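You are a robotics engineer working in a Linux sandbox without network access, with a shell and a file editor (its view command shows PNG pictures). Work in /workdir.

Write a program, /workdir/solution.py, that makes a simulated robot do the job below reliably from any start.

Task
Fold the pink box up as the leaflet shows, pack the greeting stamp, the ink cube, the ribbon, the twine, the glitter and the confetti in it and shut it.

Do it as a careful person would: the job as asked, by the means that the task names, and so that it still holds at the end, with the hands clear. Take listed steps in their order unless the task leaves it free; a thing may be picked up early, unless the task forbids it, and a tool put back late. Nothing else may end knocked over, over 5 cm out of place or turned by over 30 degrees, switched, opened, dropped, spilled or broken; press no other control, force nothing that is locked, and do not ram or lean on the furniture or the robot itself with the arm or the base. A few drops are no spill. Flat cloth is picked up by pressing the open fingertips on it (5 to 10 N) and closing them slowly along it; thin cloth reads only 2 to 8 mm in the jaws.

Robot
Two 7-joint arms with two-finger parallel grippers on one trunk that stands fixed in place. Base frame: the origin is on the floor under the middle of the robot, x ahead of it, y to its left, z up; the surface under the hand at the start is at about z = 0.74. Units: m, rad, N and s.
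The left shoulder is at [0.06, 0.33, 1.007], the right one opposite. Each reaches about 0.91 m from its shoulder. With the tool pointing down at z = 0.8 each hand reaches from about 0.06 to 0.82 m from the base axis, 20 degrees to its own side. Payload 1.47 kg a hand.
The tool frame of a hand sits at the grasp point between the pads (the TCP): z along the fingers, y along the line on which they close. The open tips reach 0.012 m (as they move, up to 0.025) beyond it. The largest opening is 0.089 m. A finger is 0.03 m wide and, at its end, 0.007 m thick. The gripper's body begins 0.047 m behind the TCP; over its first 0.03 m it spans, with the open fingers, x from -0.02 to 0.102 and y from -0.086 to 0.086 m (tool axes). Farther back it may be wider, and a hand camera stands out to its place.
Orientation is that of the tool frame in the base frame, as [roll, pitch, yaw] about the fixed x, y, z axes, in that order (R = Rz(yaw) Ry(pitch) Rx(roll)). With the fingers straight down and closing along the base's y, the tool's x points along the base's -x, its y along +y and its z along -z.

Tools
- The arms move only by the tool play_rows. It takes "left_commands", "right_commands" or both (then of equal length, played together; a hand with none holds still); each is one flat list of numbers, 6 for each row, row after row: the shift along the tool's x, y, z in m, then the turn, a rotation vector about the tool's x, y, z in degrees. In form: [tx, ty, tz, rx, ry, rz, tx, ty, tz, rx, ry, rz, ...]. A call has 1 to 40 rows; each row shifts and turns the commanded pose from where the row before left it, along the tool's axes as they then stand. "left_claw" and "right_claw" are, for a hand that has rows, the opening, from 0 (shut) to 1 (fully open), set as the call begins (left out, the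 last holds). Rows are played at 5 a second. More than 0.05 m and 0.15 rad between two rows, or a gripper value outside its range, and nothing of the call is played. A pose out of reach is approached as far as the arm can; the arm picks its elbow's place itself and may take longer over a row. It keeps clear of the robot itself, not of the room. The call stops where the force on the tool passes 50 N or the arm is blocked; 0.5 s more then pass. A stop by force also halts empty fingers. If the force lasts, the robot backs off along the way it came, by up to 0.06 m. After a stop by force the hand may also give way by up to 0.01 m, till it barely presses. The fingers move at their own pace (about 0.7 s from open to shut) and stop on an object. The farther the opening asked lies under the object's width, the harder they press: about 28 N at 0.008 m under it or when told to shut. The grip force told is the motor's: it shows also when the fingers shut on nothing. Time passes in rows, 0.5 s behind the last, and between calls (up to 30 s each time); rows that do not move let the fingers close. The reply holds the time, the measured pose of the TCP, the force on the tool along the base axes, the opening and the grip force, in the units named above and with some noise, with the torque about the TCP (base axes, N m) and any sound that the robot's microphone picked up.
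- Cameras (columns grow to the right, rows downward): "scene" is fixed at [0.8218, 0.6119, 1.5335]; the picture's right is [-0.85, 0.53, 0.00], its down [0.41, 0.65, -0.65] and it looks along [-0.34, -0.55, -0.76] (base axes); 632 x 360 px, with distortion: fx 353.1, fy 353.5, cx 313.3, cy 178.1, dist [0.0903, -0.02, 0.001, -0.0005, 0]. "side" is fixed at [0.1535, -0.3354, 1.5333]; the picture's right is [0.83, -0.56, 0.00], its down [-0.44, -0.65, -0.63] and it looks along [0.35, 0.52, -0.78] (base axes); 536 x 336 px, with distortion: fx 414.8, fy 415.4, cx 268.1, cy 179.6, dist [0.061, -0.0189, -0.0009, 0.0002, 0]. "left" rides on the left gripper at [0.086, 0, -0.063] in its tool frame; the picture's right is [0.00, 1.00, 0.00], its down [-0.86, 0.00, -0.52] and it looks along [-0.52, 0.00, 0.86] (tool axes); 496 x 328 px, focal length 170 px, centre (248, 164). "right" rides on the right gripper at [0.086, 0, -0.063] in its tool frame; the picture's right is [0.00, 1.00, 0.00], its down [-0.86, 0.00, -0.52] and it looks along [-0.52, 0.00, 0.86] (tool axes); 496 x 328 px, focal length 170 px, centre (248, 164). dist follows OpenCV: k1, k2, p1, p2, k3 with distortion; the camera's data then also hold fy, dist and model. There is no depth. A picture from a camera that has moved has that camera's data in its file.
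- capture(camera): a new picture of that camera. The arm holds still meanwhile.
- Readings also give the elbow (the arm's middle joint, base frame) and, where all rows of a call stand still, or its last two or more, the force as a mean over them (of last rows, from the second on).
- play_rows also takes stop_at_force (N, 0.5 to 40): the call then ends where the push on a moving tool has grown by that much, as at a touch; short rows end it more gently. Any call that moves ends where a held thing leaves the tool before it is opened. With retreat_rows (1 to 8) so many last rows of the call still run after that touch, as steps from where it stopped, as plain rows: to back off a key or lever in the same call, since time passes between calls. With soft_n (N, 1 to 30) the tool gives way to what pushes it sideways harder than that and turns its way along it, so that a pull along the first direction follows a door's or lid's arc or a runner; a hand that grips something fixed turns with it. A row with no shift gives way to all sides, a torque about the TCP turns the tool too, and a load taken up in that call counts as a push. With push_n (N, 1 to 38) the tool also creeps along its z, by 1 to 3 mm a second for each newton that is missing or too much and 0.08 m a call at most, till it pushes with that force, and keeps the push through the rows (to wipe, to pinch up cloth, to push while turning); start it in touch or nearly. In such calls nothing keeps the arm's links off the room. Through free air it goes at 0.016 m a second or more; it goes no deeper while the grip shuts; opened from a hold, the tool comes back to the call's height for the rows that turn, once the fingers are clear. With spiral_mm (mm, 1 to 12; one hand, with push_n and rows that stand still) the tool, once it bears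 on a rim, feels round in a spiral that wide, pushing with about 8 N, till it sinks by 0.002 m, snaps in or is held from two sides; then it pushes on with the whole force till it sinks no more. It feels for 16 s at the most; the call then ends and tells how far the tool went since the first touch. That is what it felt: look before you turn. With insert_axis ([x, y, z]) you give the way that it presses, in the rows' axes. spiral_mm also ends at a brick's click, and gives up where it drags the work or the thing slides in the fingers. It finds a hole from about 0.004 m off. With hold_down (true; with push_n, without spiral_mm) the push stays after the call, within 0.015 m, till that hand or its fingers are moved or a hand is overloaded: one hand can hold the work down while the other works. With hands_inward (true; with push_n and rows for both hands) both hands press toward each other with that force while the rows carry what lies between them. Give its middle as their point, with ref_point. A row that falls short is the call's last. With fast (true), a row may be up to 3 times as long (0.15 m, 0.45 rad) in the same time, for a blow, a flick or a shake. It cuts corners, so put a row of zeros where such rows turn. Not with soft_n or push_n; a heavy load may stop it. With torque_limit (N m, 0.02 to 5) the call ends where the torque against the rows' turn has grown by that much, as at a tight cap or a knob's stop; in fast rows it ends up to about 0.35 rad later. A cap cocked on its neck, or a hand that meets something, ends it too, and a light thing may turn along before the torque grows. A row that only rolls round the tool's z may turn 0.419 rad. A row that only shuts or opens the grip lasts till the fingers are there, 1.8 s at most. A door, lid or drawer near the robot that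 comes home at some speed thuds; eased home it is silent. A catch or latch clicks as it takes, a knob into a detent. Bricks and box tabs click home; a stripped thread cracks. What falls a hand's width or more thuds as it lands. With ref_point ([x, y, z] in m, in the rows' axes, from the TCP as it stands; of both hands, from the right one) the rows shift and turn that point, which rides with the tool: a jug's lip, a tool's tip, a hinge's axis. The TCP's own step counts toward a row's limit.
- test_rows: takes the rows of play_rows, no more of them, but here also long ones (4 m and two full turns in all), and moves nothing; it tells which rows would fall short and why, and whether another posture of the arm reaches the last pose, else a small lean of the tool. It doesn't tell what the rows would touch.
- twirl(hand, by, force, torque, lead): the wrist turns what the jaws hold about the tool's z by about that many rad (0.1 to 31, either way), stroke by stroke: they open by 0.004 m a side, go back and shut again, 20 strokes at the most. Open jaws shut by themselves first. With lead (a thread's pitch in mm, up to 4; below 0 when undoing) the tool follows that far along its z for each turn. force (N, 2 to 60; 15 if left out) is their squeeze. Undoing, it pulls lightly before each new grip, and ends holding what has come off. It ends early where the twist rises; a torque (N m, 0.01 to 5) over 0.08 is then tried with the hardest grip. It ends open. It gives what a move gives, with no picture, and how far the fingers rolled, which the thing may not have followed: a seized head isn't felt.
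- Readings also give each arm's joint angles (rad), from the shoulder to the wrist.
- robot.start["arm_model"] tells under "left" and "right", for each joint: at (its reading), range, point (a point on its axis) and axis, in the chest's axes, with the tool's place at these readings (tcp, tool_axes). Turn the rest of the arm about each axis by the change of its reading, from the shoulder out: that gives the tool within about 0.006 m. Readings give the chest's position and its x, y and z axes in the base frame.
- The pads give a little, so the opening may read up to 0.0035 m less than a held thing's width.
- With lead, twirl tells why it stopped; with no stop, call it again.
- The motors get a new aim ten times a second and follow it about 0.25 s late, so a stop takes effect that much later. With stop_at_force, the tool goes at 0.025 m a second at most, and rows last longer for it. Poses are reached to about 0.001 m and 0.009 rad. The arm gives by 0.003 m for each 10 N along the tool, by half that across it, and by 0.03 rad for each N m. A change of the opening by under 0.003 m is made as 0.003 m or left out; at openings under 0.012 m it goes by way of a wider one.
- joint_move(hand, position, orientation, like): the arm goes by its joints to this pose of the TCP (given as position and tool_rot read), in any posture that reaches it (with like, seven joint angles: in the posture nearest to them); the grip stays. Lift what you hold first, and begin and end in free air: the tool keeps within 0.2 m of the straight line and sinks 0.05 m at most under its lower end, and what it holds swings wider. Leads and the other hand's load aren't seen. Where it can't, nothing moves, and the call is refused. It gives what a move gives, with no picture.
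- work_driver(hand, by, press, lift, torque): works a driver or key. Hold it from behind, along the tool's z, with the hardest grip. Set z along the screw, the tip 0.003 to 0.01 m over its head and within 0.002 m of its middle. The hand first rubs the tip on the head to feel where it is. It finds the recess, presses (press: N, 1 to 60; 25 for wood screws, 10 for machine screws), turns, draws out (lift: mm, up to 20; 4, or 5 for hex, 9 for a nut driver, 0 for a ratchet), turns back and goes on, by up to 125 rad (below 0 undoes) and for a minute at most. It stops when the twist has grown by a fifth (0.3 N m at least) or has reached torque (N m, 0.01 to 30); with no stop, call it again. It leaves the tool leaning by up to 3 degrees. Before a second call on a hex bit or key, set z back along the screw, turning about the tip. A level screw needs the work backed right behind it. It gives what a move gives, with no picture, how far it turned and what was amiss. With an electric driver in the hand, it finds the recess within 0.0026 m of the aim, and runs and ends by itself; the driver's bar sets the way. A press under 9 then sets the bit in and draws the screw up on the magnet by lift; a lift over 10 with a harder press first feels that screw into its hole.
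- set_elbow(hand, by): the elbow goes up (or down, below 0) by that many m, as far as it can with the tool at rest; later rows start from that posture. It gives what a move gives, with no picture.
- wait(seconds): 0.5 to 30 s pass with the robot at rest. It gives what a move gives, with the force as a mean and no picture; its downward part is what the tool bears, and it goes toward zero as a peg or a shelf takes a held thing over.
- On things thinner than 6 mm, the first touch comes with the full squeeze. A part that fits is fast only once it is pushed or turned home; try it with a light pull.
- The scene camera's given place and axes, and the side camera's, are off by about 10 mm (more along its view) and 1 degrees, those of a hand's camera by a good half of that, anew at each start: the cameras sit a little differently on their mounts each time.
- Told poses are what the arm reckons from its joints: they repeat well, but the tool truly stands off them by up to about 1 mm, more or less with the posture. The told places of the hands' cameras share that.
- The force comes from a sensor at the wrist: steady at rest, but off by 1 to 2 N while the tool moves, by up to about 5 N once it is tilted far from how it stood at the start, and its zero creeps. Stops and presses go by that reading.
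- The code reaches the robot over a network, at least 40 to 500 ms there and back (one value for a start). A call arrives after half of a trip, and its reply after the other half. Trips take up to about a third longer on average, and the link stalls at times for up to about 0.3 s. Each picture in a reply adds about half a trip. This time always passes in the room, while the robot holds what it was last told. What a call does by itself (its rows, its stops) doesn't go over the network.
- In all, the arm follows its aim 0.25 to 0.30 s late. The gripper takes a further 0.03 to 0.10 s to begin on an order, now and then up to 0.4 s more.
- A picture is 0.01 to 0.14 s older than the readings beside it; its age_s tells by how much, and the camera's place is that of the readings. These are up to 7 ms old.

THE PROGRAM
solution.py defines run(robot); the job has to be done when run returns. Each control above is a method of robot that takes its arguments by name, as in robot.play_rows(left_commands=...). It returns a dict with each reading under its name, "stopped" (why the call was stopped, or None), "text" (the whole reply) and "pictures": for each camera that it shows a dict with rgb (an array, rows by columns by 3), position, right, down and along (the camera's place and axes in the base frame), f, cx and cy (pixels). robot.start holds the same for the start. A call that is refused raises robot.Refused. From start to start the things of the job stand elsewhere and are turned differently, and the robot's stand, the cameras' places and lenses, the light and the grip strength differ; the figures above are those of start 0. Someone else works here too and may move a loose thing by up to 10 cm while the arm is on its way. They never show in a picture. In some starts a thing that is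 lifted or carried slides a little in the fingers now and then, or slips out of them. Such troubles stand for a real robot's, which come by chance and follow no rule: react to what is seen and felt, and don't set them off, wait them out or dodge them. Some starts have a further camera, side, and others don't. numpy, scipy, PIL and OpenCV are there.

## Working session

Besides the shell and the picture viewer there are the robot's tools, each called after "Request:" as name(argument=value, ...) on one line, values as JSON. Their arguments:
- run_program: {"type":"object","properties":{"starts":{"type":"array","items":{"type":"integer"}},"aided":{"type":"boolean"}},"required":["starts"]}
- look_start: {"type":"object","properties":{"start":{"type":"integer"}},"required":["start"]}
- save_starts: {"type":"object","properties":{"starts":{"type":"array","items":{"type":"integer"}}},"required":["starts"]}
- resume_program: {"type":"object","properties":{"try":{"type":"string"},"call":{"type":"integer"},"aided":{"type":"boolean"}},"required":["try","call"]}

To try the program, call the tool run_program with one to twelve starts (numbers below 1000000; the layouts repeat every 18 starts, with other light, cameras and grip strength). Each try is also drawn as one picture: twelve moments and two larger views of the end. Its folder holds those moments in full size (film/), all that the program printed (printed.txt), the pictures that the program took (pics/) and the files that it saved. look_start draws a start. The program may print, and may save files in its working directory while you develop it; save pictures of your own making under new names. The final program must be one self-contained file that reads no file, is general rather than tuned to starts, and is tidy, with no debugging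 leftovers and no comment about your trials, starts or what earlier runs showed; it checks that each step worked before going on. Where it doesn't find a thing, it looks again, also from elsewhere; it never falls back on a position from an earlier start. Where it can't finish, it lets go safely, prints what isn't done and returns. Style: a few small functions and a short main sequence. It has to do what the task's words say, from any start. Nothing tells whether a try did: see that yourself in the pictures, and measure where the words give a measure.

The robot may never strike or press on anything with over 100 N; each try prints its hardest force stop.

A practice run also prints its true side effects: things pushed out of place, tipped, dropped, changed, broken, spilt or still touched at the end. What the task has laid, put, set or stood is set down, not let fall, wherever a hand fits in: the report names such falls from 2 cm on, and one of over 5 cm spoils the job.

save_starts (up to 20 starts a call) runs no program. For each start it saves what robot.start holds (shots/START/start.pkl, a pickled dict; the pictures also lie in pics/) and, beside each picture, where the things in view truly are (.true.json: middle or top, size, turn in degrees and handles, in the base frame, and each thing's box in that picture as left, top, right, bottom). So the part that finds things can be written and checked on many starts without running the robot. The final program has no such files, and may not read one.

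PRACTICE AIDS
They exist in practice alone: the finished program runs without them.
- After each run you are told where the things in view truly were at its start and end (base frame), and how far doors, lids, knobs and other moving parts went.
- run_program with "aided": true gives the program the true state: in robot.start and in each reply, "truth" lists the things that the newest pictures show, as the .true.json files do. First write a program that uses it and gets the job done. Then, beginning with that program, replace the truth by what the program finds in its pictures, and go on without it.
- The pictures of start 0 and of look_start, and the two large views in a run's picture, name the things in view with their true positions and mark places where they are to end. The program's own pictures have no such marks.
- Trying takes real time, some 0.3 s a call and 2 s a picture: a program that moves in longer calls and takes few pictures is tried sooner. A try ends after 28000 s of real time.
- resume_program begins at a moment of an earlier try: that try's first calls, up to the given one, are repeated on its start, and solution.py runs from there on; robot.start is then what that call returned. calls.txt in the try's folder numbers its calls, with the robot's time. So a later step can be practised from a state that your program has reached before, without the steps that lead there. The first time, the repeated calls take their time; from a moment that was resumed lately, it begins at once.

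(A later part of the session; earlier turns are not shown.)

Request:
run_program(starts=[200,201,202,203,204,205,206,207,208,209,210,211], aided=false)

```text
start 200: the program ran to its end; ended at 656 s after 371 calls; force stops 0; side effects: none; picture: runs/057_start200/film.png
truly, at the start (base frame, m): pink box middle [0.522, 0.199, 0.741], turned -72.0 degrees; greeting stamp middle [0.741, -0.166, 0.757], turned 83.0 degrees; pink box inside top [0.523, 0.199, 0.743], turned -72.0 degrees; ink cube middle [0.756, -0.077, 0.757], turned 69.0 degrees; ribbon middle [0.567, -0.125, 0.757], turned 68.0 degrees; twine middle [0.589, -0.036, 0.757], turned 86.0 degrees; glitter middle [0.654, -0.149, 0.757], turned 84.0 degrees; confetti middle [0.675, -0.059, 0.757], turned 70.0 degrees; pink box inner wall middle [0.385, 0.154, 0.741], turned to -0.0 degrees (shut 90.0, open 0.0); pink box wall top middle [0.41, 0.163, 0.741], turned to -0.0 degrees (shut 90.0, open 0.0); pink box front wall middle [0.436, 0.171, 0.741], turned to -0.0 degrees (shut 90.0, open 0.0); pink box right front ear middle [0.473, 0.051, 0.741], turned to -0.0 degrees (shut 90.0, open 0.0); pink box left front ear middle [0.395, 0.289, 0.741], turned to -0.0 degrees (shut 90.0, open 0.0); pink box right side middle [0.561, 0.08, 0.741], turned to 0.0 degrees (shut 90.0, open 0.0); project board middle [0.663, -0.102, 0.744], turned 77.0 degrees; pink box left side middle [0.483, 0.318, 0.741], turned to 0.0 degrees (shut 90.0, open 0.0)
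truly, at the end (base frame, m): pink box middle [0.43, 0.182, 0.741], turned -90.0 degrees; greeting stamp middle [0.407, 0.179, 0.752], turned 179.0 degrees; ink cube middle [0.458, 0.186, 0.752], turned 90.0 degrees; ribbon middle [0.409, 0.242, 0.752], turned 143.0 degrees; twine middle [0.456, 0.125, 0.752], turned 131.0 degrees; glitter middle [0.41, 0.12, 0.752], turned 159.0 degrees; confetti middle [0.458, 0.243, 0.752], turned 130.0 degrees; pink box wall top middle [0.367, 0.183, 0.789], turned to 82.1 degrees (shut 90.0, open 0.0); pink box lid flap middle [0.375, 0.183, 0.776], turned to 89.2 degrees (shut 90.0, open 0.0); pink box front wall middle [0.364, 0.183, 0.765], turned to 89.4 degrees (shut 90.0, open 0.0); pink box inner wall middle [0.371, 0.183, 0.766], turned to 96.9 degrees (shut 90.0, open 0.0); pink box lid middle [0.438, 0.182, 0.792], turned to 89.7 degrees (shut 90.0, open 0.0); pink box right front ear middle [0.367, 0.11, 0.766], turned to 89.6 degrees (shut 90.0, open 0.0); pink box back wall middle [0.498, 0.182, 0.765], turned to 87.1 degrees (shut 90.0, open 0.0); pink box left front ear middle [0.367, 0.255, 0.766], turned to 89.6 degrees (shut 90.0, open 0.0); pink box right back ear middle [0.494, 0.106, 0.765], turned to 89.3 degrees (shut 90.0, open 0.0)
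truly, parts that move: pink box inner wall turns from 90 (shut) to 0 (open) degrees: -0 at the start, -0 to 109 on the way, 96.9 at the end; pink box wall top turns from 90 (shut) to 0 (open) degrees: -0 at the start, -0 to 98.6 on the way, 82.1 at the end; pink box front wall turns from 90 (shut) to 0 (open) degrees: -0 at the start, -0 to 90.5 on the way, 89.4 at the end; pink box right front ear turns from 90 (shut) to 0 (open) degrees: -0 at the start, -9.7 to 95.7 on the way, 89.6 at the end; pink box left front ear turns from 90 (shut) to 0 (open) degrees: -0 at the start, -9.9 to 98.6 on the way, 89.6 at the end; pink box right side turns from 90 (shut) to 0 (open) degrees: 0 at the start, 0 to 139.1 on the way, 88.8 at the end; pink box left side turns from 90 (shut) to 0 (open) degrees: 0 at the start, 0 to 139.2 on the way, 89 at the end; pink box left back ear turns from 90 (shut) to 0 (open) degrees: 0 at the start, -9.8 to 172 on the way, 89.3 at the end
The box is folded, packed and shut.

start 201: the program ran to its end; ended at 708 s after 381 calls; force stops 0; side effects: none; picture: runs/057_start201/film.png
truly, at the start (base frame, m): pink box middle [0.541, 0.283, 0.741], turned 10.0 degrees; greeting stamp middle [0.625, -0.111, 0.757], turned 116.0 degrees; pink box inside top [0.54, 0.285, 0.743], turned 10.0 degrees; ink cube middle [0.59, -0.028, 0.757], turned 102.0 degrees; ribbon middle [0.457, -0.171, 0.757], turned 101.0 degrees; twine middle [0.426, -0.084, 0.757], turned 119.0 degrees; glitter middle [0.543, -0.143, 0.757], turned 117.0 degrees; confetti middle [0.512, -0.057, 0.757], turned 103.0 degrees; pink box back wall middle [0.525, 0.372, 0.741], turned to -0.0 degrees (shut 90.0, open 0.0); pink box right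 side middle [0.664, 0.305, 0.741], turned to 0.0 degrees (shut 90.0, open 0.0); pink box right back ear middle [0.648, 0.394, 0.741], turned to 0.0 degrees (shut 90.0, open 0.0); pink box lid middle [0.51, 0.456, 0.741], turned to -0.0 degrees (shut 90.0, open 0.0); pink box front wall middle [0.557, 0.194, 0.741], turned to -0.0 degrees (shut 90.0, open 0.0); pink box left side middle [0.418, 0.261, 0.741], turned to 0.0 degrees (shut 90.0, open 0.0); pink box left back ear middle [0.402, 0.349, 0.741], turned to 0.0 degrees (shut 90.0, open 0.0); pink box wall top middle [0.562, 0.168, 0.741], turned to -0.0 degrees (shut 90.0, open 0.0)
truly, at the end (base frame, m): pink box middle [0.404, 0.186, 0.741], turned -86.0 degrees; greeting stamp middle [0.383, 0.181, 0.752], turned -176.0 degrees; pink box inside top [0.406, 0.186, 0.743], turned -86.0 degrees; ink cube middle [0.434, 0.193, 0.752], turned -86.0 degrees; ribbon middle [0.379, 0.245, 0.752], turned 179.0 degrees; twine middle [0.435, 0.132, 0.752], turned -177.0 degrees; glitter middle [0.388, 0.122, 0.752], turned -164.0 degrees; confetti middle [0.427, 0.251, 0.752], turned 167.0 degrees; pink box wall top middle [0.34, 0.181, 0.789], turned to 82.5 degrees (shut 90.0, open 0.0); pink box lid flap middle [0.349, 0.182, 0.775], turned to 89.0 degrees (shut 90.0, open 0.0); pink box front wall middle [0.337, 0.181, 0.765], turned to 89.4 degrees (shut 90.0, open 0.0); pink box inner wall middle [0.344, 0.182, 0.766], turned to 96.6 degrees (shut 90.0, open 0.0); pink box lid middle [0.411, 0.186, 0.792], turned to 90.1 degrees (shut 90.0, open 0.0); pink box right front ear middle [0.346, 0.109, 0.766], turned to 89.6 degrees (shut 90.0, open 0.0); pink box left front ear middle [0.336, 0.254, 0.766],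 turned to 89.6 degrees (shut 90.0, open 0.0); pink box back wall middle [0.471, 0.19, 0.765], turned to 87.1 degrees (shut 90.0, open 0.0)
truly, parts that move: pink box back wall turns from 90 (shut) to 0 (open) degrees: -0 at the start, -0.4 to 90.5 on the way, 87.1 at the end; pink box right side turns from 90 (shut) to 0 (open) degrees: 0 at the start, 0 to 137.5 on the way, 88.8 at the end; pink box right back ear turns from 90 (shut) to 0 (open) degrees: 0 at the start, -6.3 to 172 on the way, 89.3 at the end; pink box lid turns from 90 (shut) to 0 (open) degrees: -0 at the start, -0.7 to 90.1 on the way, 90.1 at the end; pink box front wall turns from 90 (shut) to 0 (open) degrees: -0 at the start, -0 to 90.6 on the way, 89.4 at the end; pink box left side turns from 90 (shut) to 0 (open) degrees: 0 at the start, 0 to 139.4 on the way, 88.9 at the end; pink box left back ear turns from 90 (shut) to 0 (open) degrees: 0 at the start, -10.1 to 168.8 on the way, 89.3 at the end; pink box wall top turns from 90 (shut) to 0 (open) degrees: -0 at the start, -0 to 98.3 on the way, 82.5 at the end
The box is folded, packed and shut.

start 202: the program ran to its end; ended at 676 s after 393 calls; force stops 0; side effects: none; picture: runs/057_start202/film.png
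truly, at the start (base frame, m): pink box middle [0.463, 0.192, 0.741], turned -88.0 degrees; greeting stamp middle [0.481, -0.356, 0.757], turned 9.0 degrees; pink box inside top [0.465, 0.192, 0.743], turned -88.0 degrees; ink cube middle [0.571, -0.346, 0.757], turned -5.0 degrees; ribbon middle [0.472, -0.178, 0.757], turned -6.0 degrees; twine middle [0.564, -0.173, 0.757], turned 12.0 degrees; glitter middle [0.474, -0.268, 0.757], turned 10.0 degrees; confetti middle [0.566, -0.263, 0.757], turned -4.0 degrees; pink box right side middle [0.468, 0.067, 0.741], turned to 0.0 degrees (shut 90.0, open 0.0); pink box right front ear middle [0.375, 0.064, 0.741], turned to -0.0 degrees (shut 90.0, open 0.0); pink box right back ear middle [0.557, 0.07, 0.741], turned to 0.0 degrees (shut 90.0, open 0.0); pink box front wall middle [0.373, 0.189, 0.741], turned to -0.0 degrees (shut 90.0, open 0.0); pink box back wall middle [0.554, 0.195, 0.741], turned to -0.0 degrees (shut 90.0, open 0.0); pink box wall top middle [0.346, 0.188, 0.741], turned to -0.0 degrees (shut 90.0, open 0.0); pink box inner wall middle [0.32, 0.187, 0.741], turned to -0.0 degrees (shut 90.0, open 0.0); pink box right lid wing middle [0.645, 0.084, 0.741], turned to 0.0 degrees (shut 90.0, open 0.0)
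truly, at the end (base frame, m): pink box middle [0.406, 0.185, 0.741], turned -87.0 degrees; greeting stamp middle [0.388, 0.182, 0.752], turned -176.0 degrees; pink box inside top [0.408, 0.185, 0.743], turned -87.0 degrees; ink cube middle [0.436, 0.192, 0.752], turned 94.0 degrees; twine middle [0.438, 0.13, 0.752], turned 90.0 degrees; glitter middle [0.433, 0.25, 0.752], turned 89.0 degrees; confetti middle [0.391, 0.122, 0.752], turned 76.0 degrees; pink box wall top middle [0.343, 0.181, 0.789], turned to 82.2 degrees (shut 90.0, open 0.0); pink box lid flap middle [0.351, 0.182, 0.776], turned to 89.2 degrees (shut 90.0, open 0.0); pink box front wall middle [0.339, 0.181, 0.765], turned to 89.4 degrees (shut 90.0, open 0.0); pink box inner wall middle [0.346, 0.182, 0.766], turned to 96.8 degrees (shut 90.0, open 0.0); pink box lid middle [0.414, 0.185, 0.792], turned to 89.8 degrees (shut 90.0, open 0.0); pink box back wall middle [0.474, 0.189, 0.765], turned to 87.1 degrees (shut 90.0, open 0.0); pink box left front ear middle [0.338, 0.254, 0.766], turned to 89.6 degrees (shut 90.0, open 0.0); pink box left back ear middle [0.465, 0.264, 0.765], turned to 89.3 degrees (shut 90.0, open 0.0); pink box right back ear middle [0.474, 0.113, 0.765], turned to 89.3 degrees (shut 90.0, open 0.0)
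truly, parts that move: pink box right side turns from 90 (shut) to 0 (open) degrees: 0 at the start, 0 to 138.9 on the way, 88.8 at the end; pink box right front ear turns from 90 (shut) to 0 (open) degrees: -0 at the start, -9.2 to 101.6 on the way, 89.6 at the end; pink box right back ear turns from 90 (shut) to 0 (open) degrees: 0 at the start, -9.2 to 171.3 on the way, 89.3 at the end; pink box front wall turns from 90 (shut) to 0 (open) degrees: -0 at the start, -0 to 90.6 on the way, 89.4 at the end; pink box back wall turns from 90 (shut) to 0 (open) degrees: -0 at the start, -0 to 90.5 on the way, 87.1 at the end; pink box wall top turns from 90 (shut) to 0 (open) degrees: -0 at the start, -0 to 98.2 on the way, 82.2 at the end; pink box inner wall turns from 90 (shut) to 0 (open) degrees: -0 at the start, -0 to 104.8 on the way, 96.8 at the end; pink box right lid wing turns from 90 (shut) to 0 (open) degrees: 0 at the start, 0 to 170.1 on the way, 97.5 at the end
The box is folded, packed and shut.

start 203: the program ran to its end; ended at 666 s after 382 calls; force stops 0; side effects: none; picture: runs/057_start203/film.png
truly, at the start (base frame, m): pink box middle [0.544, 0.278, 0.741], turned -25.0 degrees; greeting stamp middle [0.493, -0.037, 0.757], turned -56.0 degrees; pink box inside top [0.545, 0.28, 0.743], turned -25.0 degrees; ink cube middle [0.539, -0.114, 0.757], turned -70.0 degrees; ribbon middle [0.65, 0.046, 0.757], turned -71.0 degrees; twine middle [0.693, -0.035, 0.757], turned -53.0 degrees; glitter middle [0.569, 0.007, 0.757], turned -55.0 degrees; confetti middle [0.612, -0.075, 0.757], turned -69.0 degrees; pink box left front ear middle [0.392, 0.248, 0.741], turned to -0.0 degrees (shut 90.0, open 0.0); project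 board middle [0.593, -0.035, 0.744], turned -62.0 degrees; pink box left side middle [0.431, 0.332, 0.741], turned to 0.0 degrees (shut 90.0, open 0.0); pink box front wall middle [0.505, 0.197, 0.741], turned to -0.0 degrees (shut 90.0, open 0.0); pink box wall top middle [0.494, 0.172, 0.741], turned to -0.0 degrees (shut 90.0, open 0.0); pink box inner wall middle [0.483, 0.149, 0.741], turned to -0.0 degrees (shut 90.0, open 0.0); pink box left back ear middle [0.47, 0.413, 0.741], turned to 0.0 degrees (shut 90.0, open 0.0); pink box back wall middle [0.583, 0.36, 0.741], turned to -0.0 degrees (shut 90.0, open 0.0)
truly, at the end (base frame, m): pink box middle [0.391, 0.198, 0.741], turned -82.0 degrees; greeting stamp middle [0.373, 0.193, 0.752], turned 8.0 degrees; pink box inside top [0.393, 0.199, 0.743], turned -82.0 degrees; ink cube middle [0.419, 0.206, 0.752], turned 8.0 degrees; ribbon middle [0.362, 0.256, 0.752], turned 42.0 degrees; twine middle [0.426, 0.147, 0.752], turned 90.0 degrees; glitter middle [0.412, 0.265, 0.752], turned -1.0 degrees; confetti middle [0.379, 0.134, 0.752], turned -1.0 degrees; pink box wall top middle [0.328, 0.19, 0.789], turned to 82.4 degrees (shut 90.0, open 0.0); pink box front wall middle [0.325, 0.189, 0.765], turned to 89.4 degrees (shut 90.0, open 0.0); pink box inner wall middle [0.332, 0.19, 0.766], turned to 96.7 degrees (shut 90.0, open 0.0); pink box lid flap middle [0.336, 0.191, 0.768], turned to 86.5 degrees (shut 90.0, open 0.0); pink box lid middle [0.398, 0.199, 0.788], turned to 93.1 degrees (shut 90.0, open 0.0); pink box back wall middle [0.458, 0.208, 0.765], turned to 87.4 degrees (shut 90.0, open 0.0); pink box left front ear middle [0.318, 0.262, 0.765], turned to 89.6 degrees (shut 90.0, open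 0.0); pink box right front ear middle [0.338, 0.118, 0.765], turned to 89.6 degrees (shut 90.0, open 0.0)
truly, parts that move: pink box left front ear turns from 90 (shut) to 0 (open) degrees: -0 at the start, -10.5 to 100.6 on the way, 89.6 at the end; pink box left side turns from 90 (shut) to 0 (open) degrees: 0 at the start, 0 to 139.5 on the way, 88.8 at the end; pink box front wall turns from 90 (shut) to 0 (open) degrees: -0 at the start, -0 to 90.5 on the way, 89.4 at the end; pink box wall top turns from 90 (shut) to 0 (open) degrees: -0 at the start, -0.1 to 98.1 on the way, 82.4 at the end; pink box inner wall turns from 90 (shut) to 0 (open) degrees: -0 at the start, -0 to 107.3 on the way, 96.7 at the end; pink box left back ear turns from 90 (shut) to 0 (open) degrees: 0 at the start, -10.5 to 172 on the way, 89.6 at the end; pink box back wall turns from 90 (shut) to 0 (open) degrees: -0 at the start, -0.4 to 90.6 on the way, 87.4 at the end; pink box right front ear turns from 90 (shut) to 0 (open) degrees: -0 at the start, -8.2 to 101.5 on the way, 89.6 at the end
The box is folded, packed and shut.

start 204: the program ran to its end; ended at 713 s after 383 calls; force stops 0; side effects: none; picture: runs/057_start204/film.png
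truly, at the start (base frame, m): pink box middle [0.6, 0.201, 0.741], turned -50.0 degrees; greeting stamp middle [0.483, -0.137, 0.757], turned -57.0 degrees; pink box inside top [0.601, 0.202, 0.743], turned -50.0 degrees; ink cube middle [0.528, -0.215, 0.757], turned -71.0 degrees; ribbon middle [0.642, -0.057, 0.757], turned -72.0 degrees; twine middle [0.683, -0.139, 0.757], turned -54.0 degrees; glitter middle [0.56, -0.095, 0.757], turned -56.0 degrees; confetti middle [0.602, -0.177, 0.757], turned -70.0 degrees; project board middle [0.584, -0.137, 0.744], turned -63.0 degrees; pink box inner wall middle [0.489, 0.109, 0.741], turned to -0.0 degrees (shut 90.0, open 0.0); pink box wall top middle [0.51, 0.126, 0.741], turned to -0.0 degrees (shut 90.0, open 0.0); pink box left front ear middle [0.449, 0.238, 0.741], turned to -0.0 degrees (shut 90.0, open 0.0); pink box front wall middle [0.53, 0.143, 0.741], turned to -0.0 degrees (shut 90.0, open 0.0); pink box right front ear middle [0.608, 0.045, 0.741], turned to -0.0 degrees (shut 90.0, open 0.0); pink box left side middle [0.52, 0.297, 0.741], turned to 0.0 degrees (shut 90.0, open 0.0)
truly, at the end (base frame, m): pink box middle [0.44, 0.18, 0.741], turned -90.0 degrees; greeting stamp middle [0.418, 0.177, 0.752], turned -1.0 degrees; pink box inside top [0.441, 0.18, 0.743], turned -90.0 degrees; ink cube middle [0.468, 0.185, 0.752], turned 0.0 degrees; ribbon middle [0.417, 0.24, 0.752], turned -12.0 degrees; twine middle [0.465, 0.122, 0.752], turned 25.0 degrees; glitter middle [0.468, 0.243, 0.752], turned 4.0 degrees; confetti middle [0.418, 0.117, 0.752], turned 4.0 degrees; pink box wall top middle [0.376, 0.18, 0.789], turned to 82.3 degrees (shut 90.0, open 0.0); pink box lid flap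 middle [0.384, 0.18, 0.775], turned to 89.1 degrees (shut 90.0, open 0.0); pink box front wall middle [0.373, 0.18, 0.765], turned to 89.4 degrees (shut 90.0, open 0.0); pink box inner wall middle [0.38, 0.18, 0.766], turned to 96.8 degrees (shut 90.0, open 0.0); pink box lid middle [0.447, 0.18, 0.792], turned to 90.0 degrees (shut 90.0, open 0.0); pink box back wall middle [0.507, 0.179, 0.765], turned to 87.1 degrees (shut 90.0, open 0.0); pink box left front ear middle [0.376, 0.253, 0.766], turned to 89.6 degrees (shut 90.0, open 0.0); pink box right front ear middle [0.376, 0.107, 0.766], turned to 89.6 degrees (shut 90.0, open 0.0)
truly, parts that move: pink box inner wall turns from 90 (shut) to 0 (open) degrees: -0 at the start, -0 to 109.2 on the way, 96.8 at the end; pink box wall top turns from 90 (shut) to 0 (open) degrees: -0 at the start, -0 to 98.4 on the way, 82.3 at the end; pink box left front ear turns from 90 (shut) to 0 (open) degrees: -0 at the start, -9.4 to 101.1 on the way, 89.6 at the end; pink box front wall turns from 90 (shut) to 0 (open) degrees: -0 at the start, -0 to 90.6 on the way, 89.4 at the end; pink box right front ear turns from 90 (shut) to 0 (open) degrees: -0 at the start, -6.9 to 100.4 on the way, 89.6 at the end; pink box left side turns from 90 (shut) to 0 (open) degrees: 0 at the start, 0 to 139 on the way, 88.8 at the end; pink box left back ear turns from 90 (shut) to 0 (open) degrees: 0 at the start, -9.4 to 172 on the way, 89.4 at the end; pink box back wall turns from 90 (shut) to 0 (open) degrees: -0 at the start, -0.1 to 90.5 on the way, 87.1 at the end
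The box is folded, packed and shut.

start 205: the program ran to its end; ended at 709 s after 369 calls; force stops 0; side effects: none; picture: runs/057_start205/film.png
truly, at the start (base frame, m): pink box middle [0.485, 0.143, 0.741], turned -83.0 degrees; greeting stamp middle [0.683, -0.261, 0.757], turned 129.0 degrees; pink box inside top [0.487, 0.143, 0.743], turned -83.0 degrees; ink cube middle [0.629, -0.188, 0.757], turned 115.0 degrees; ribbon middle [0.533, -0.358, 0.757], turned 114.0 degrees; twine middle [0.483, -0.281, 0.757], turned 132.0 degrees; glitter middle [0.611, -0.311, 0.757], turned 130.0 degrees; confetti middle [0.56, -0.234, 0.757], turned 116.0 degrees; pink box right side middle [0.502, 0.019, 0.741], turned to 0.0 degrees (shut 90.0, open 0.0); pink box right front ear middle [0.41, 0.007, 0.741], turned to -0.0 degrees (shut 90.0, open 0.0); pink box front wall middle [0.396, 0.131, 0.741], turned to -0.0 degrees (shut 90.0, open 0.0); pink box wall top middle [0.369, 0.128, 0.741], turned to -0.0 degrees (shut 90.0, open 0.0); pink box right back ear middle [0.591, 0.03, 0.741], turned to 0.0 degrees (shut 90.0, open 0.0); pink box inner wall middle [0.343, 0.124, 0.741], turned to -0.0 degrees (shut 90.0, open 0.0); pink box back wall middle [0.575, 0.154, 0.741], turned to -0.0 degrees (shut 90.0, open 0.0); pink box right lid wing middle [0.677, 0.052, 0.741], turned to 0.0 degrees (shut 90.0, open 0.0)
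truly, at the end (base frame, m): pink box middle [0.402, 0.178, 0.741], turned -86.0 degrees; greeting stamp middle [0.382, 0.173, 0.752], turned -176.0 degrees; pink box inside top [0.404, 0.178, 0.743], turned -86.0 degrees; ink cube middle [0.429, 0.184, 0.752], turned -176.0 degrees; twine middle [0.43, 0.122, 0.752], turned -134.0 degrees; pink box wall top middle [0.339, 0.174, 0.789], turned to 82.4 degrees (shut 90.0, open 0.0); pink box lid flap middle [0.347, 0.175, 0.772], turned to 87.9 degrees (shut 90.0, open 0.0); pink box front wall middle [0.335, 0.174, 0.765], turned to 89.4 degrees (shut 90.0, open 0.0); pink box inner wall middle [0.343, 0.174, 0.766], turned to 96.6 degrees (shut 90.0, open 0.0); pink box lid middle [0.409, 0.179, 0.79], turned to 91.5 degrees (shut 90.0, open 0.0); pink box back wall middle [0.47, 0.183, 0.765], turned to 87.2 degrees (shut 90.0, open 0.0); pink box left front ear middle [0.334, 0.247, 0.765], turned to 89.6 degrees (shut 90.0, open 0.0); pink box right front ear middle [0.344, 0.102, 0.766], turned to 89.6 degrees (shut 90.0, open 0.0); pink box right back ear middle [0.47, 0.107, 0.765], turned to 89.4 degrees (shut 90.0, open 0.0); pink box left back ear middle [0.461, 0.257, 0.765], turned to 89.4 degrees (shut 90.0, open 0.0); pink box right lid wing middle [0.412, 0.083, 0.772], turned to 93.5 degrees (shut 90.0, open 0.0)
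truly, parts that move: pink box right side turns from 90 (shut) to 0 (open) degrees: 0 at the start, 0 to 138 on the way, 88.8 at the end; pink box right front ear turns from 90 (shut) to 0 (open) degrees: -0 at the start, -7.4 to 95.6 on the way, 89.6 at the end; pink box front wall turns from 90 (shut) to 0 (open) degrees: -0 at the start, -0 to 90.5 on the way, 89.4 at the end; pink box wall top turns from 90 (shut) to 0 (open) degrees: -0 at the start, -0 to 98.2 on the way, 82.4 at the end; pink box right back ear turns from 90 (shut) to 0 (open) degrees: 0 at the start, -7.3 to 172 on the way, 89.4 at the end; pink box inner wall turns from 90 (shut) to 0 (open) degrees: -0 at the start, -0 to 108.8 on the way, 96.6 at the end; pink box back wall turns from 90 (shut) to 0 (open) degrees: -0 at the start, -0.4 to 90.5 on the way, 87.2 at the end; pink box right lid wing turns from 90 (shut) to 0 (open) degrees: 0 at the start, 0 to 164 on the way, 93.5 at the end
The box is folded, packed and shut.

start 206: the program ran to its end; ended at 693 s after 369 calls; force stops 0; side effects: none; picture: runs/057_start206/film.png
truly, at the start (base frame, m): pink box middle [0.4, 0.178, 0.741], turned -58.0 degrees; greeting stamp middle [0.503, -0.305, 0.757], turned 75.0 degrees; pink box inside top [0.401, 0.179, 0.743], turned -58.0 degrees; ink cube middle [0.53, -0.219, 0.757], turned 61.0 degrees; ribbon middle [0.336, -0.242, 0.757], turned 60.0 degrees; twine middle [0.369, -0.156, 0.757], turned 79.0 degrees; glitter middle [0.42, -0.277, 0.757], turned 76.0 degrees; confetti middle [0.452, -0.191, 0.757], turned 63.0 degrees; pink box right side middle [0.466, 0.072, 0.741], turned to 0.0 degrees (shut 90.0, open 0.0); pink box right front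 ear middle [0.387, 0.023, 0.741], turned to -0.0 degrees (shut 90.0, open 0.0); pink box right back ear middle [0.542, 0.119, 0.741], turned to 0.0 degrees (shut 90.0, open 0.0); pink box front wall middle [0.323, 0.131, 0.741], turned to -0.0 degrees (shut 90.0, open 0.0); pink box wall top middle [0.3, 0.117, 0.741], turned to -0.0 degrees (shut 90.0, open 0.0); pink box back wall middle [0.477, 0.226, 0.741], turned to -0.0 degrees (shut 90.0, open 0.0); pink box inner wall middle [0.278, 0.103, 0.741], turned to -0.0 degrees (shut 90.0, open 0.0); pink box right lid wing middle [0.611, 0.175, 0.741], turned to 0.0 degrees (shut 90.0, open 0.0)
truly, at the end (base frame, m): pink box middle [0.401, 0.181, 0.741], turned -87.0 degrees; greeting stamp middle [0.382, 0.177, 0.752], turned -177.0 degrees; pink box inside top [0.403, 0.181, 0.743], turned -87.0 degrees; ink cube middle [0.428, 0.189, 0.752], turned -177.0 degrees; ribbon middle [0.378, 0.241, 0.752], turned 139.0 degrees; glitter middle [0.427, 0.245, 0.752], turned 156.0 degrees; confetti middle [0.385, 0.118, 0.752], turned 141.0 degrees; pink box wall top middle [0.338, 0.177, 0.789], turned to 83.0 degrees (shut 90.0, open 0.0); pink box lid flap middle [0.346, 0.178, 0.776], turned to 89.1 degrees (shut 90.0, open 0.0); pink box front wall middle [0.334, 0.177, 0.765], turned to 89.4 degrees (shut 90.0, open 0.0); pink box inner wall middle [0.342, 0.178, 0.766], turned to 96.1 degrees (shut 90.0, open 0.0); pink box lid middle [0.409, 0.181, 0.792], turned to 89.9 degrees (shut 90.0, open 0.0); pink box back wall middle [0.469, 0.185, 0.765], turned to 87.1 degrees (shut 90.0, open 0.0); pink box left front ear middle [0.334, 0.25, 0.766], turned to 89.6 degrees (shut 90.0, open 0.0); pink box right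 front ear middle [0.342, 0.105, 0.766], turned to 89.6 degrees (shut 90.0, open 0.0); pink box left back ear middle [0.46, 0.26, 0.765], turned to 89.3 degrees (shut 90.0, open 0.0)
truly, parts that move: pink box right side turns from 90 (shut) to 0 (open) degrees: 0 at the start, 0 to 138.1 on the way, 88.8 at the end; pink box right front ear turns from 90 (shut) to 0 (open) degrees: -0 at the start, -7.4 to 99 on the way, 89.6 at the end; pink box right back ear turns from 90 (shut) to 0 (open) degrees: 0 at the start, -7.4 to 172 on the way, 89.3 at the end; pink box front wall turns from 90 (shut) to 0 (open) degrees: -0 at the start, -0 to 90.6 on the way, 89.4 at the end; pink box wall top turns from 90 (shut) to 0 (open) degrees: -0 at the start, -0 to 98.5 on the way, 83 at the end; pink box back wall turns from 90 (shut) to 0 (open) degrees: -0 at the start, -0.4 to 90.5 on the way, 87.1 at the end; pink box inner wall turns from 90 (shut) to 0 (open) degrees: -0 at the start, -0 to 106.5 on the way, 96.1 at the end; pink box right lid wing turns from 90 (shut) to 0 (open) degrees: 0 at the start, 0 to 171.8 on the way, 99 at the end
The box is folded, packed and shut.

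start 207: the program ran to its end; ended at 729 s after 388 calls; force stops 0; side effects: none; picture: runs/057_start207/film.png
truly, at the start (base frame, m): pink box middle [0.427, 0.138, 0.741], turned -10.0 degrees; greeting stamp middle [0.599, -0.182, 0.757], turned 109.0 degrees; pink box inside top [0.427, 0.14, 0.743], turned -10.0 degrees; ink cube middle [0.574, -0.095, 0.757], turned 95.0 degrees; ribbon middle [0.426, -0.223, 0.757], turned 94.0 degrees; twine middle [0.405, -0.133, 0.757], turned 113.0 degrees; glitter middle [0.514, -0.205, 0.757], turned 110.0 degrees; confetti middle [0.493, -0.115, 0.757], turned 97.0 degrees; pink box front wall middle [0.411, 0.049, 0.741], turned to -0.0 degrees (shut 90.0, open 0.0); pink box wall top middle [0.406, 0.022, 0.741], turned to -0.0 degrees (shut 90.0, open 0.0); pink box right front ear middle [0.534, 0.025, 0.741], turned to -0.0 degrees (shut 90.0, open 0.0); pink box inner wall middle [0.402, -0.004, 0.741], turned to -0.0 degrees (shut 90.0, open 0.0); pink box right side middle [0.55, 0.116, 0.741], turned to 0.0 degrees (shut 90.0, open 0.0); pink box back wall middle [0.442, 0.227, 0.741], turned to -0.0 degrees (shut 90.0, open 0.0); pink box left front ear middle [0.287, 0.069, 0.741], turned to -0.0 degrees (shut 90.0, open 0.0); pink box right back ear middle [0.565, 0.205, 0.741], turned to 0.0 degrees (shut 90.0, open 0.0)
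truly, at the end (base frame, m): pink box middle [0.403, 0.186, 0.741], turned -87.0 degrees; greeting stamp middle [0.382, 0.181, 0.752], turned -177.0 degrees; pink box inside top [0.405, 0.187, 0.743], turned -87.0 degrees; ink cube middle [0.429, 0.193, 0.752], turned -86.0 degrees; twine middle [0.434, 0.133, 0.752], turned 175.0 degrees; glitter middle [0.427, 0.251, 0.752], turned -171.0 degrees; confetti middle [0.385, 0.123, 0.752], turned 161.0 degrees; pink box wall top middle [0.339, 0.183, 0.789], turned to 82.3 degrees (shut 90.0, open 0.0); pink box lid flap middle [0.348, 0.183, 0.774], turned to 88.7 degrees (shut 90.0, open 0.0); pink box front wall middle [0.336, 0.182, 0.765], turned to 89.4 degrees (shut 90.0, open 0.0); pink box inner wall middle [0.343, 0.183, 0.766], turned to 96.7 degrees (shut 90.0, open 0.0); pink box lid middle [0.41, 0.187, 0.791], turned to 90.4 degrees (shut 90.0, open 0.0); pink box back wall middle [0.47, 0.191, 0.765], turned to 87.1 degrees (shut 90.0, open 0.0); pink box right front ear middle [0.344, 0.11, 0.766], turned to 89.6 degrees (shut 90.0, open 0.0); pink box left front ear middle [0.335, 0.255, 0.765], turned to 89.6 degrees (shut 90.0, open 0.0); pink box left back ear middle [0.462, 0.265, 0.765], turned to 89.4 degrees (shut 90.0, open 0.0)
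truly, parts that move: pink box front wall turns from 90 (shut) to 0 (open) degrees: -0 at the start, -0 to 90.5 on the way, 89.4 at the end; pink box wall top turns from 90 (shut) to 0 (open) degrees: -0 at the start, -0 to 98.3 on the way, 82.3 at the end; pink box right front ear turns from 90 (shut) to 0 (open) degrees: -0 at the start, -8.5 to 98.4 on the way, 89.6 at the end; pink box inner wall turns from 90 (shut) to 0 (open) degrees: -0 at the start, -0 to 105.5 on the way, 96.7 at the end; pink box right side turns from 90 (shut) to 0 (open) degrees: 0 at the start, 0 to 138.6 on the way, 88.8 at the end; pink box back wall turns from 90 (shut) to 0 (open) degrees: -0 at the start, -0.3 to 90.5 on the way, 87.1 at the end; pink box left front ear turns from 90 (shut) to 0 (open) degrees: -0 at the start, -13 to 99.1 on the way, 89.6 at the end; pink box right back ear turns from 90 (shut) to 0 (open) degrees: 0 at the start, -8.5 to 172 on the way, 89.4 at the end
The box is folded, packed and shut.

start 208: the program ran to its end; ended at 784 s after 378 calls; force stops 0; side effects: none; picture: runs/057_start208/film.png
truly, at the start (base frame, m): pink box middle [0.386, 0.184, 0.741], turned -96.0 degrees; greeting stamp middle [0.562, -0.251, 0.757], turned 16.0 degrees; pink box inside top [0.387, 0.183, 0.743], turned -96.0 degrees; ink cube middle [0.65, -0.231, 0.757], turned 2.0 degrees; ribbon middle [0.532, -0.075, 0.757], turned 1.0 degrees; twine middle [0.623, -0.06, 0.757], turned 19.0 degrees; glitter middle [0.544, -0.165, 0.757], turned 17.0 degrees; confetti middle [0.635, -0.149, 0.757], turned 3.0 degrees; pink box right back ear middle [0.461, 0.049, 0.741], turned to 0.0 degrees (shut 90.0, open 0.0); pink box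 back wall middle [0.475, 0.174, 0.741], turned to -0.0 degrees (shut 90.0, open 0.0); pink box right side middle [0.372, 0.059, 0.741], turned to 0.0 degrees (shut 90.0, open 0.0); pink box right lid wing middle [0.55, 0.05, 0.741], turned to 0.0 degrees (shut 90.0, open 0.0); pink box lid middle [0.56, 0.164, 0.741], turned to -0.0 degrees (shut 90.0, open 0.0); pink box right front ear middle [0.28, 0.07, 0.741], turned to -0.0 degrees (shut 90.0, open 0.0); pink box front wall middle [0.296, 0.194, 0.741], turned to -0.0 degrees (shut 90.0, open 0.0); pink box lid flap middle [0.64, 0.155, 0.741], turned to 0.0 degrees (shut 90.0, open 0.0)
truly, at the end (base frame, m): pink box middle [0.402, 0.187, 0.741], turned -87.0 degrees; greeting stamp middle [0.383, 0.179, 0.752], turned 94.0 degrees; pink box inside top [0.404, 0.187, 0.743], turned -87.0 degrees; ink cube middle [0.429, 0.193, 0.752], turned 94.0 degrees; ribbon middle [0.377, 0.247, 0.752], turned 64.0 degrees; twine middle [0.432, 0.134, 0.752], turned 83.0 degrees; glitter middle [0.427, 0.252, 0.752], turned 96.0 degrees; confetti middle [0.385, 0.124, 0.752], turned 84.0 degrees; pink box wall top middle [0.339, 0.184, 0.789], turned to 82.6 degrees (shut 90.0, open 0.0); pink box front wall middle [0.336, 0.183, 0.765], turned to 89.4 degrees (shut 90.0, open 0.0); pink box lid flap middle [0.347, 0.184, 0.77], turned to 87.4 degrees (shut 90.0, open 0.0); pink box inner wall middle [0.343, 0.184, 0.766], turned to 96.5 degrees (shut 90.0, open 0.0); pink box lid middle [0.41, 0.188, 0.789], turned to 92.2 degrees (shut 90.0, open 0.0); pink box back wall middle [0.47, 0.191, 0.765], turned to 87.3 degrees (shut 90.0, open 0.0); pink box right front ear middle [0.343, 0.111, 0.765], turned to 89.6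 degrees (shut 90.0, open 0.0); pink box left front ear middle [0.335, 0.256, 0.765], turned to 89.6 degrees (shut 90.0, open 0.0)
truly, parts that move: pink box right back ear turns from 90 (shut) to 0 (open) degrees: 0 at the start, -7.1 to 172 on the way, 89.5 at the end; pink box back wall turns from 90 (shut) to 0 (open) degrees: -0 at the start, -0.2 to 90.5 on the way, 87.3 at the end; pink box right side turns from 90 (shut) to 0 (open) degrees: 0 at the start, 0 to 137.9 on the way, 88.8 at the end; pink box right lid wing turns from 90 (shut) to 0 (open) degrees: 0 at the start, 0 to 166 on the way, 95.9 at the end; pink box lid turns from 90 (shut) to 0 (open) degrees: -0 at the start, -0.8 to 92.2 on the way, 92.2 at the end; pink box right front ear turns from 90 (shut) to 0 (open) degrees: -0 at the start, -7.1 to 103.6 on the way, 89.6 at the end; pink box front wall turns from 90 (shut) to 0 (open) degrees: -0 at the start, -0 to 90.6 on the way, 89.4 at the end; pink box lid flap turns from 90 (shut) to 0 (open) degrees: 0 at the start, 0 to 114.2 on the way, 87.4 at the end
The box is folded, packed and shut.

start 209: the program ran to its end; ended at 648 s after 371 calls; force stops 0; side effects: none; picture: runs/057_start209/film.png
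truly, at the start (base frame, m): pink box middle [0.514, 0.092, 0.741], turned -75.0 degrees; greeting stamp middle [0.675, -0.171, 0.757], turned -176.0 degrees; pink box inside top [0.516, 0.093, 0.743], turned -75.0 degrees; ink cube middle [0.585, -0.173, 0.757], turned 170.0 degrees; ribbon middle [0.67, -0.349, 0.757], turned 169.0 degrees; twine middle [0.578, -0.346, 0.757], turned -172.0 degrees; glitter middle [0.675, -0.259, 0.757], turned -175.0 degrees; confetti middle [0.583, -0.256, 0.757], turned 172.0 degrees; pink box front wall middle [0.427, 0.069, 0.741], turned to -0.0 degrees (shut 90.0, open 0.0); pink box wall top middle [0.401, 0.062, 0.741], turned to -0.0 degrees (shut 90.0, open 0.0); pink box inner wall middle [0.375, 0.055, 0.741], turned to -0.0 degrees (shut 90.0, open 0.0); pink box right front ear middle [0.457, -0.052, 0.741], turned to -0.0 degrees (shut 90.0, open 0.0); pink box right side middle [0.546, -0.029, 0.741], turned to 0.0 degrees (shut 90.0, open 0.0); pink box back wall middle [0.601, 0.116, 0.741], turned to -0.0 degrees (shut 90.0, open 0.0); pink box left front ear middle [0.392, 0.189, 0.741], turned to -0.0 degrees (shut 90.0, open 0.0); pink box left side middle [0.482, 0.213, 0.741], turned to 0.0 degrees (shut 90.0, open 0.0)
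truly, at the end (base frame, m): pink box middle [0.433, 0.178, 0.741], turned -87.0 degrees; greeting stamp middle [0.412, 0.177, 0.752], turned -87.0 degrees; pink box inside top [0.435, 0.178, 0.743], turned -87.0 degrees; ink cube middle [0.458, 0.183, 0.752], turned -87.0 degrees; ribbon middle [0.406, 0.237, 0.752], turned -96.0 degrees; twine middle [0.462, 0.122, 0.752], turned -78.0 degrees; glitter middle [0.414, 0.113, 0.752], turned -81.0 degrees; confetti middle [0.456, 0.241, 0.752], turned -111.0 degrees; pink box wall top middle [0.369, 0.175, 0.789], turned to 82.4 degrees (shut 90.0, open 0.0); pink box lid flap middle [0.378, 0.175, 0.775], turned to 88.8 degrees (shut 90.0, open 0.0); pink box front wall middle [0.366, 0.174, 0.765], turned to 89.4 degrees (shut 90.0, open 0.0); pink box inner wall middle [0.373, 0.175, 0.766], turned to 96.6 degrees (shut 90.0, open 0.0); pink box lid middle [0.44, 0.179, 0.791], turned to 90.3 degrees (shut 90.0, open 0.0); pink box back wall middle [0.501, 0.182, 0.765], turned to 87.1 degrees (shut 90.0, open 0.0); pink box left front ear middle [0.365, 0.247, 0.765], turned to 89.6 degrees (shut 90.0, open 0.0); pink box right front ear middle [0.374, 0.102, 0.766], turned to 89.6 degrees (shut 90.0, open 0.0)
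truly, parts that move: pink box front wall turns from 90 (shut) to 0 (open) degrees: -0 at the start, -0 to 90.6 on the way, 89.4 at the end; pink box wall top turns from 90 (shut) to 0 (open) degrees: -0 at the start, -0 to 98.3 on the way, 82.4 at the end; pink box inner wall turns from 90 (shut) to 0 (open) degrees: -0 at the start, -0 to 108.7 on the way, 96.6 at the end; pink box right front ear turns from 90 (shut) to 0 (open) degrees: -0 at the start, -6.5 to 98.1 on the way, 89.6 at the end; pink box right side turns from 90 (shut) to 0 (open) degrees: 0 at the start, 0 to 137.6 on the way, 88.8 at the end; pink box back wall turns from 90 (shut) to 0 (open) degrees: -0 at the start, -0.4 to 90.5 on the way, 87.1 at the end; pink box left front ear turns from 90 (shut) to 0 (open) degrees: -0 at the start, -9.4 to 98.7 on the way, 89.6 at the end; pink box left side turns from 90 (shut) to 0 (open) degrees: 0 at the start, 0 to 139 on the way, 89.1 at the end
The box is folded, packed and shut.

start 210: the program ran to its end; ended at 739 s after 381 calls; force stops 0; side effects: none; picture: runs/057_start210/film.png
truly, at the start (base frame, m): pink box middle [0.608, 0.21, 0.741], turned 14.0 degrees; greeting stamp middle [0.712, -0.167, 0.757], turned 96.0 degrees; pink box inside top [0.608, 0.212, 0.743], turned 14.0 degrees; ink cube middle [0.706, -0.077, 0.757], turned 82.0 degrees; ribbon middle [0.534, -0.168, 0.757], turned 81.0 degrees; twine middle [0.533, -0.076, 0.757], turned 100.0 degrees; glitter middle [0.624, -0.171, 0.757], turned 98.0 degrees; confetti middle [0.623, -0.079, 0.757], turned 84.0 degrees; pink box left side middle [0.487, 0.181, 0.741], turned to 0.0 degrees (shut 90.0, open 0.0); project board middle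 [0.622, -0.123, 0.744], turned 90.0 degrees; pink box left back ear middle [0.466, 0.268, 0.741], turned to 0.0 degrees (shut 90.0, open 0.0); pink box left front ear middle [0.509, 0.091, 0.741], turned to -0.0 degrees (shut 90.0, open 0.0); pink box left lid wing middle [0.455, 0.356, 0.741], turned to 0.0 degrees (shut 90.0, open 0.0); pink box back wall middle [0.587, 0.298, 0.741], turned to -0.0 degrees (shut 90.0, open 0.0); pink box front wall middle [0.63, 0.122, 0.741], turned to -0.0 degrees (shut 90.0, open 0.0); pink box lid middle [0.567, 0.38, 0.741], turned to -0.0 degrees (shut 90.0, open 0.0)
truly, at the end (base frame, m): pink box middle [0.436, 0.182, 0.741], turned -90.0 degrees; pink box inside top [0.438, 0.182, 0.743], turned -90.0 degrees; ink cube middle [0.463, 0.187, 0.752], turned 180.0 degrees; ribbon middle [0.414, 0.243, 0.752], turned 155.0 degrees; twine middle [0.46, 0.126, 0.752], turned 159.0 degrees; glitter middle [0.415, 0.12, 0.752], turned 172.0 degrees; confetti middle [0.464, 0.244, 0.752], turned 144.0 degrees; pink box wall top middle [0.373, 0.183, 0.789], turned to 82.3 degrees (shut 90.0, open 0.0); pink box lid flap middle [0.381, 0.183, 0.774], turned to 88.7 degrees (shut 90.0, open 0.0); pink box front wall middle [0.37, 0.183, 0.765], turned to 89.4 degrees (shut 90.0, open 0.0); pink box inner wall middle [0.377, 0.183, 0.766], turned to 96.7 degrees (shut 90.0, open 0.0); pink box lid middle [0.444, 0.182, 0.791], turned to 90.5 degrees (shut 90.0, open 0.0); pink box back wall middle [0.504, 0.182, 0.765], turned to 87.1 degrees (shut 90.0, open 0.0); pink box right front ear middle [0.372, 0.11, 0.766], turned to 89.6 degrees (shut 90.0, open 0.0); pink box left front ear middle [0.374, 0.256, 0.766], turned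 to 89.6 degrees (shut 90.0, open 0.0); pink box right back ear middle [0.499, 0.107, 0.765], turned to 89.4 degrees (shut 90.0, open 0.0)
truly, parts that move: pink box left side turns from 90 (shut) to 0 (open) degrees: 0 at the start, 0 to 139.3 on the way, 89 at the end; pink box left back ear turns from 90 (shut) to 0 (open) degrees: 0 at the start, -10.1 to 172 on the way, 89.3 at the end; pink box left front ear turns from 90 (shut) to 0 (open) degrees: -0 at the start, -10.1 to 99.4 on the way, 89.6 at the end; pink box left lid wing turns from 90 (shut) to 0 (open) degrees: 0 at the start, 0 to 164.1 on the way, 94.5 at the end; pink box back wall turns from 90 (shut) to 0 (open) degrees: -0 at the start, -0.1 to 90.5 on the way, 87.1 at the end; pink box front wall turns from 90 (shut) to 0 (open) degrees: -0 at the start, -0 to 90.5 on the way, 89.4 at the end; pink box lid turns from 90 (shut) to 0 (open) degrees: -0 at the start, -0.7 to 90.5 on the way, 90.5 at the end; pink box lid flap turns from 90 (shut) to 0 (open) degrees: 0 at the start, 0 to 114.4 on the way, 88.7 at the end
The box is folded, packed and shut.

start 211: the program ran to its end; ended at 731 s after 393 calls; force stops 0; side effects: none; picture: runs/057_start211/film.png
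truly, at the start (base frame, m): pink box middle [0.572, 0.28, 0.741], turned 41.0 degrees; greeting stamp middle [0.664, -0.236, 0.757], turned 69.0 degrees; pink box inside top [0.571, 0.282, 0.743], turned 41.0 degrees; ink cube middle [0.701, -0.154, 0.757], turned 55.0 degrees; ribbon middle [0.506, -0.154, 0.757], turned 54.0 degrees; twine middle [0.548, -0.072, 0.757], turned 72.0 degrees; glitter middle [0.585, -0.198, 0.757], turned 70.0 degrees; confetti middle [0.627, -0.116, 0.757], turned 56.0 degrees; pink box left side middle [0.478, 0.198, 0.741], turned to 0.0 degrees (shut 90.0, open 0.0); pink box left front ear middle [0.538, 0.129, 0.741], turned to -0.0 degrees (shut 90.0, open 0.0); pink box left back ear middle [0.419, 0.266, 0.741], turned to 0.0 degrees (shut 90.0, open 0.0); project board middle [0.605, -0.155, 0.744], turned 63.0 degrees; pink box front wall middle [0.631, 0.212, 0.741], turned to -0.0 degrees (shut 90.0, open 0.0); pink box left lid wing middle [0.369, 0.34, 0.741], turned to 0.0 degrees (shut 90.0, open 0.0); pink box wall top middle [0.649, 0.192, 0.741], turned to -0.0 degrees (shut 90.0, open 0.0); pink box back wall middle [0.513, 0.349, 0.741], turned to -0.0 degrees (shut 90.0, open 0.0)
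truly, at the end (base frame, m): pink box middle [0.4, 0.184, 0.741], turned -87.0 degrees; greeting stamp middle [0.381, 0.18, 0.752], turned -176.0 degrees; pink box inside top [0.402, 0.184, 0.743], turned -87.0 degrees; ink cube middle [0.43, 0.19, 0.752], turned 93.0 degrees; ribbon middle [0.377, 0.242, 0.752], turned 133.0 degrees; twine middle [0.433, 0.131, 0.752], turned 137.0 degrees; glitter middle [0.426, 0.247, 0.752], turned 149.0 degrees; confetti middle [0.383, 0.122, 0.752], turned 138.0 degrees; pink box wall top middle [0.336, 0.18, 0.789], turned to 82.4 degrees (shut 90.0, open 0.0); pink box lid flap middle [0.345, 0.181, 0.774], turned to 88.6 degrees (shut 90.0, open 0.0); pink box front wall middle [0.333, 0.18, 0.765], turned to 89.4 degrees (shut 90.0, open 0.0); pink box inner wall middle [0.34, 0.18, 0.766], turned to 96.6 degrees (shut 90.0, open 0.0); pink box lid middle [0.407, 0.184, 0.791], turned to 90.6 degrees (shut 90.0, open 0.0); pink box back wall middle [0.467, 0.188, 0.765], turned to 87.1 degrees (shut 90.0, open 0.0); pink box left front ear middle [0.332, 0.253, 0.765], turned to 89.6 degrees (shut 90.0, open 0.0); pink box right front ear middle [0.341, 0.108, 0.766], turned to 89.6 degrees (shut 90.0, open 0.0)
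truly, parts that move: pink box left side turns from 90 (shut) to 0 (open) degrees: 0 at the start, 0 to 140.1 on the way, 89.3 at the end; pink box left front ear turns from 90 (shut) to 0 (open) degrees: -0 at the start, -11.7 to 102.4 on the way, 89.6 at the end; pink box left back ear turns from 90 (shut) to 0 (open) degrees: 0 at the start, -11.6 to 171.7 on the way, 89.4 at the end; pink box front wall turns from 90 (shut) to 0 (open) degrees: -0 at the start, -0 to 90.6 on the way, 89.4 at the end; pink box left lid wing turns from 90 (shut) to 0 (open) degrees: 0 at the start, 0 to 165.6 on the way, 95.2 at the end; pink box wall top turns from 90 (shut) to 0 (open) degrees: -0 at the start, -0 to 98.3 on the way, 82.4 at the end; pink box back wall turns from 90 (shut) to 0 (open) degrees: -0 at the start, -0.4 to 90.5 on the way, 87.1 at the end; pink box lid turns from 90 (shut) to 0 (open) degrees: -0 at the start, -0.6 to 90.6 on the way, 90.6 at the end
The box is folded, packed and shut.
```

```bash
cd /workdir; ls runs/057_start205 runs/057_start205/film; ls runs/057_start205/pics | tail -16; tail -25 runs/057_start205/calls.txt | cut -c1-120
```

```text
runs/057_start205:
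calls.txt
film
film.png
pics
printed.txt
solution.py

runs/057_start205/film:
00_0s.png
01_30s.png
02_68s.png
03_92s.png
04_119s.png
05_169s.png
06_214s.png
07_294s.png
08_367s.png
09_469s.png
10_643s.png
11_709s.png
380_right.json
380_right.png
392_right.json
392_right.png
400_left.json
400_left.png
401_right.json
401_right.png
406_left.json
406_left.png
407_right.json
407_right.png
417_left.json
417_left.png
418_right.json
418_right.png
345 662.5 s play_rows
346 665.6 s play_rows
347 668.2 s play_rows
348 669.8 s play_rows
349 672.4 s play_rows
350 677.2 s play_rows
351 677.5 s capture
352 677.8 s capture
353 680.2 s play_rows
354 681.9 s play_rows
355 686.1 s play_rows
356 689.3 s play_rows
357 689.6 s capture
358 689.9 s capture
359 695.0 s play_rows
360 696.4 s play_rows
361 697.8 s play_rows
362 699.7 s play_rows
363 700.7 s play_rows
364 702.5 s play_rows
365 705.2 s wait
366 706.8 s play_rows
367 708.5 s play_rows
368 708.7 s capture
369 709.1 s capture
```

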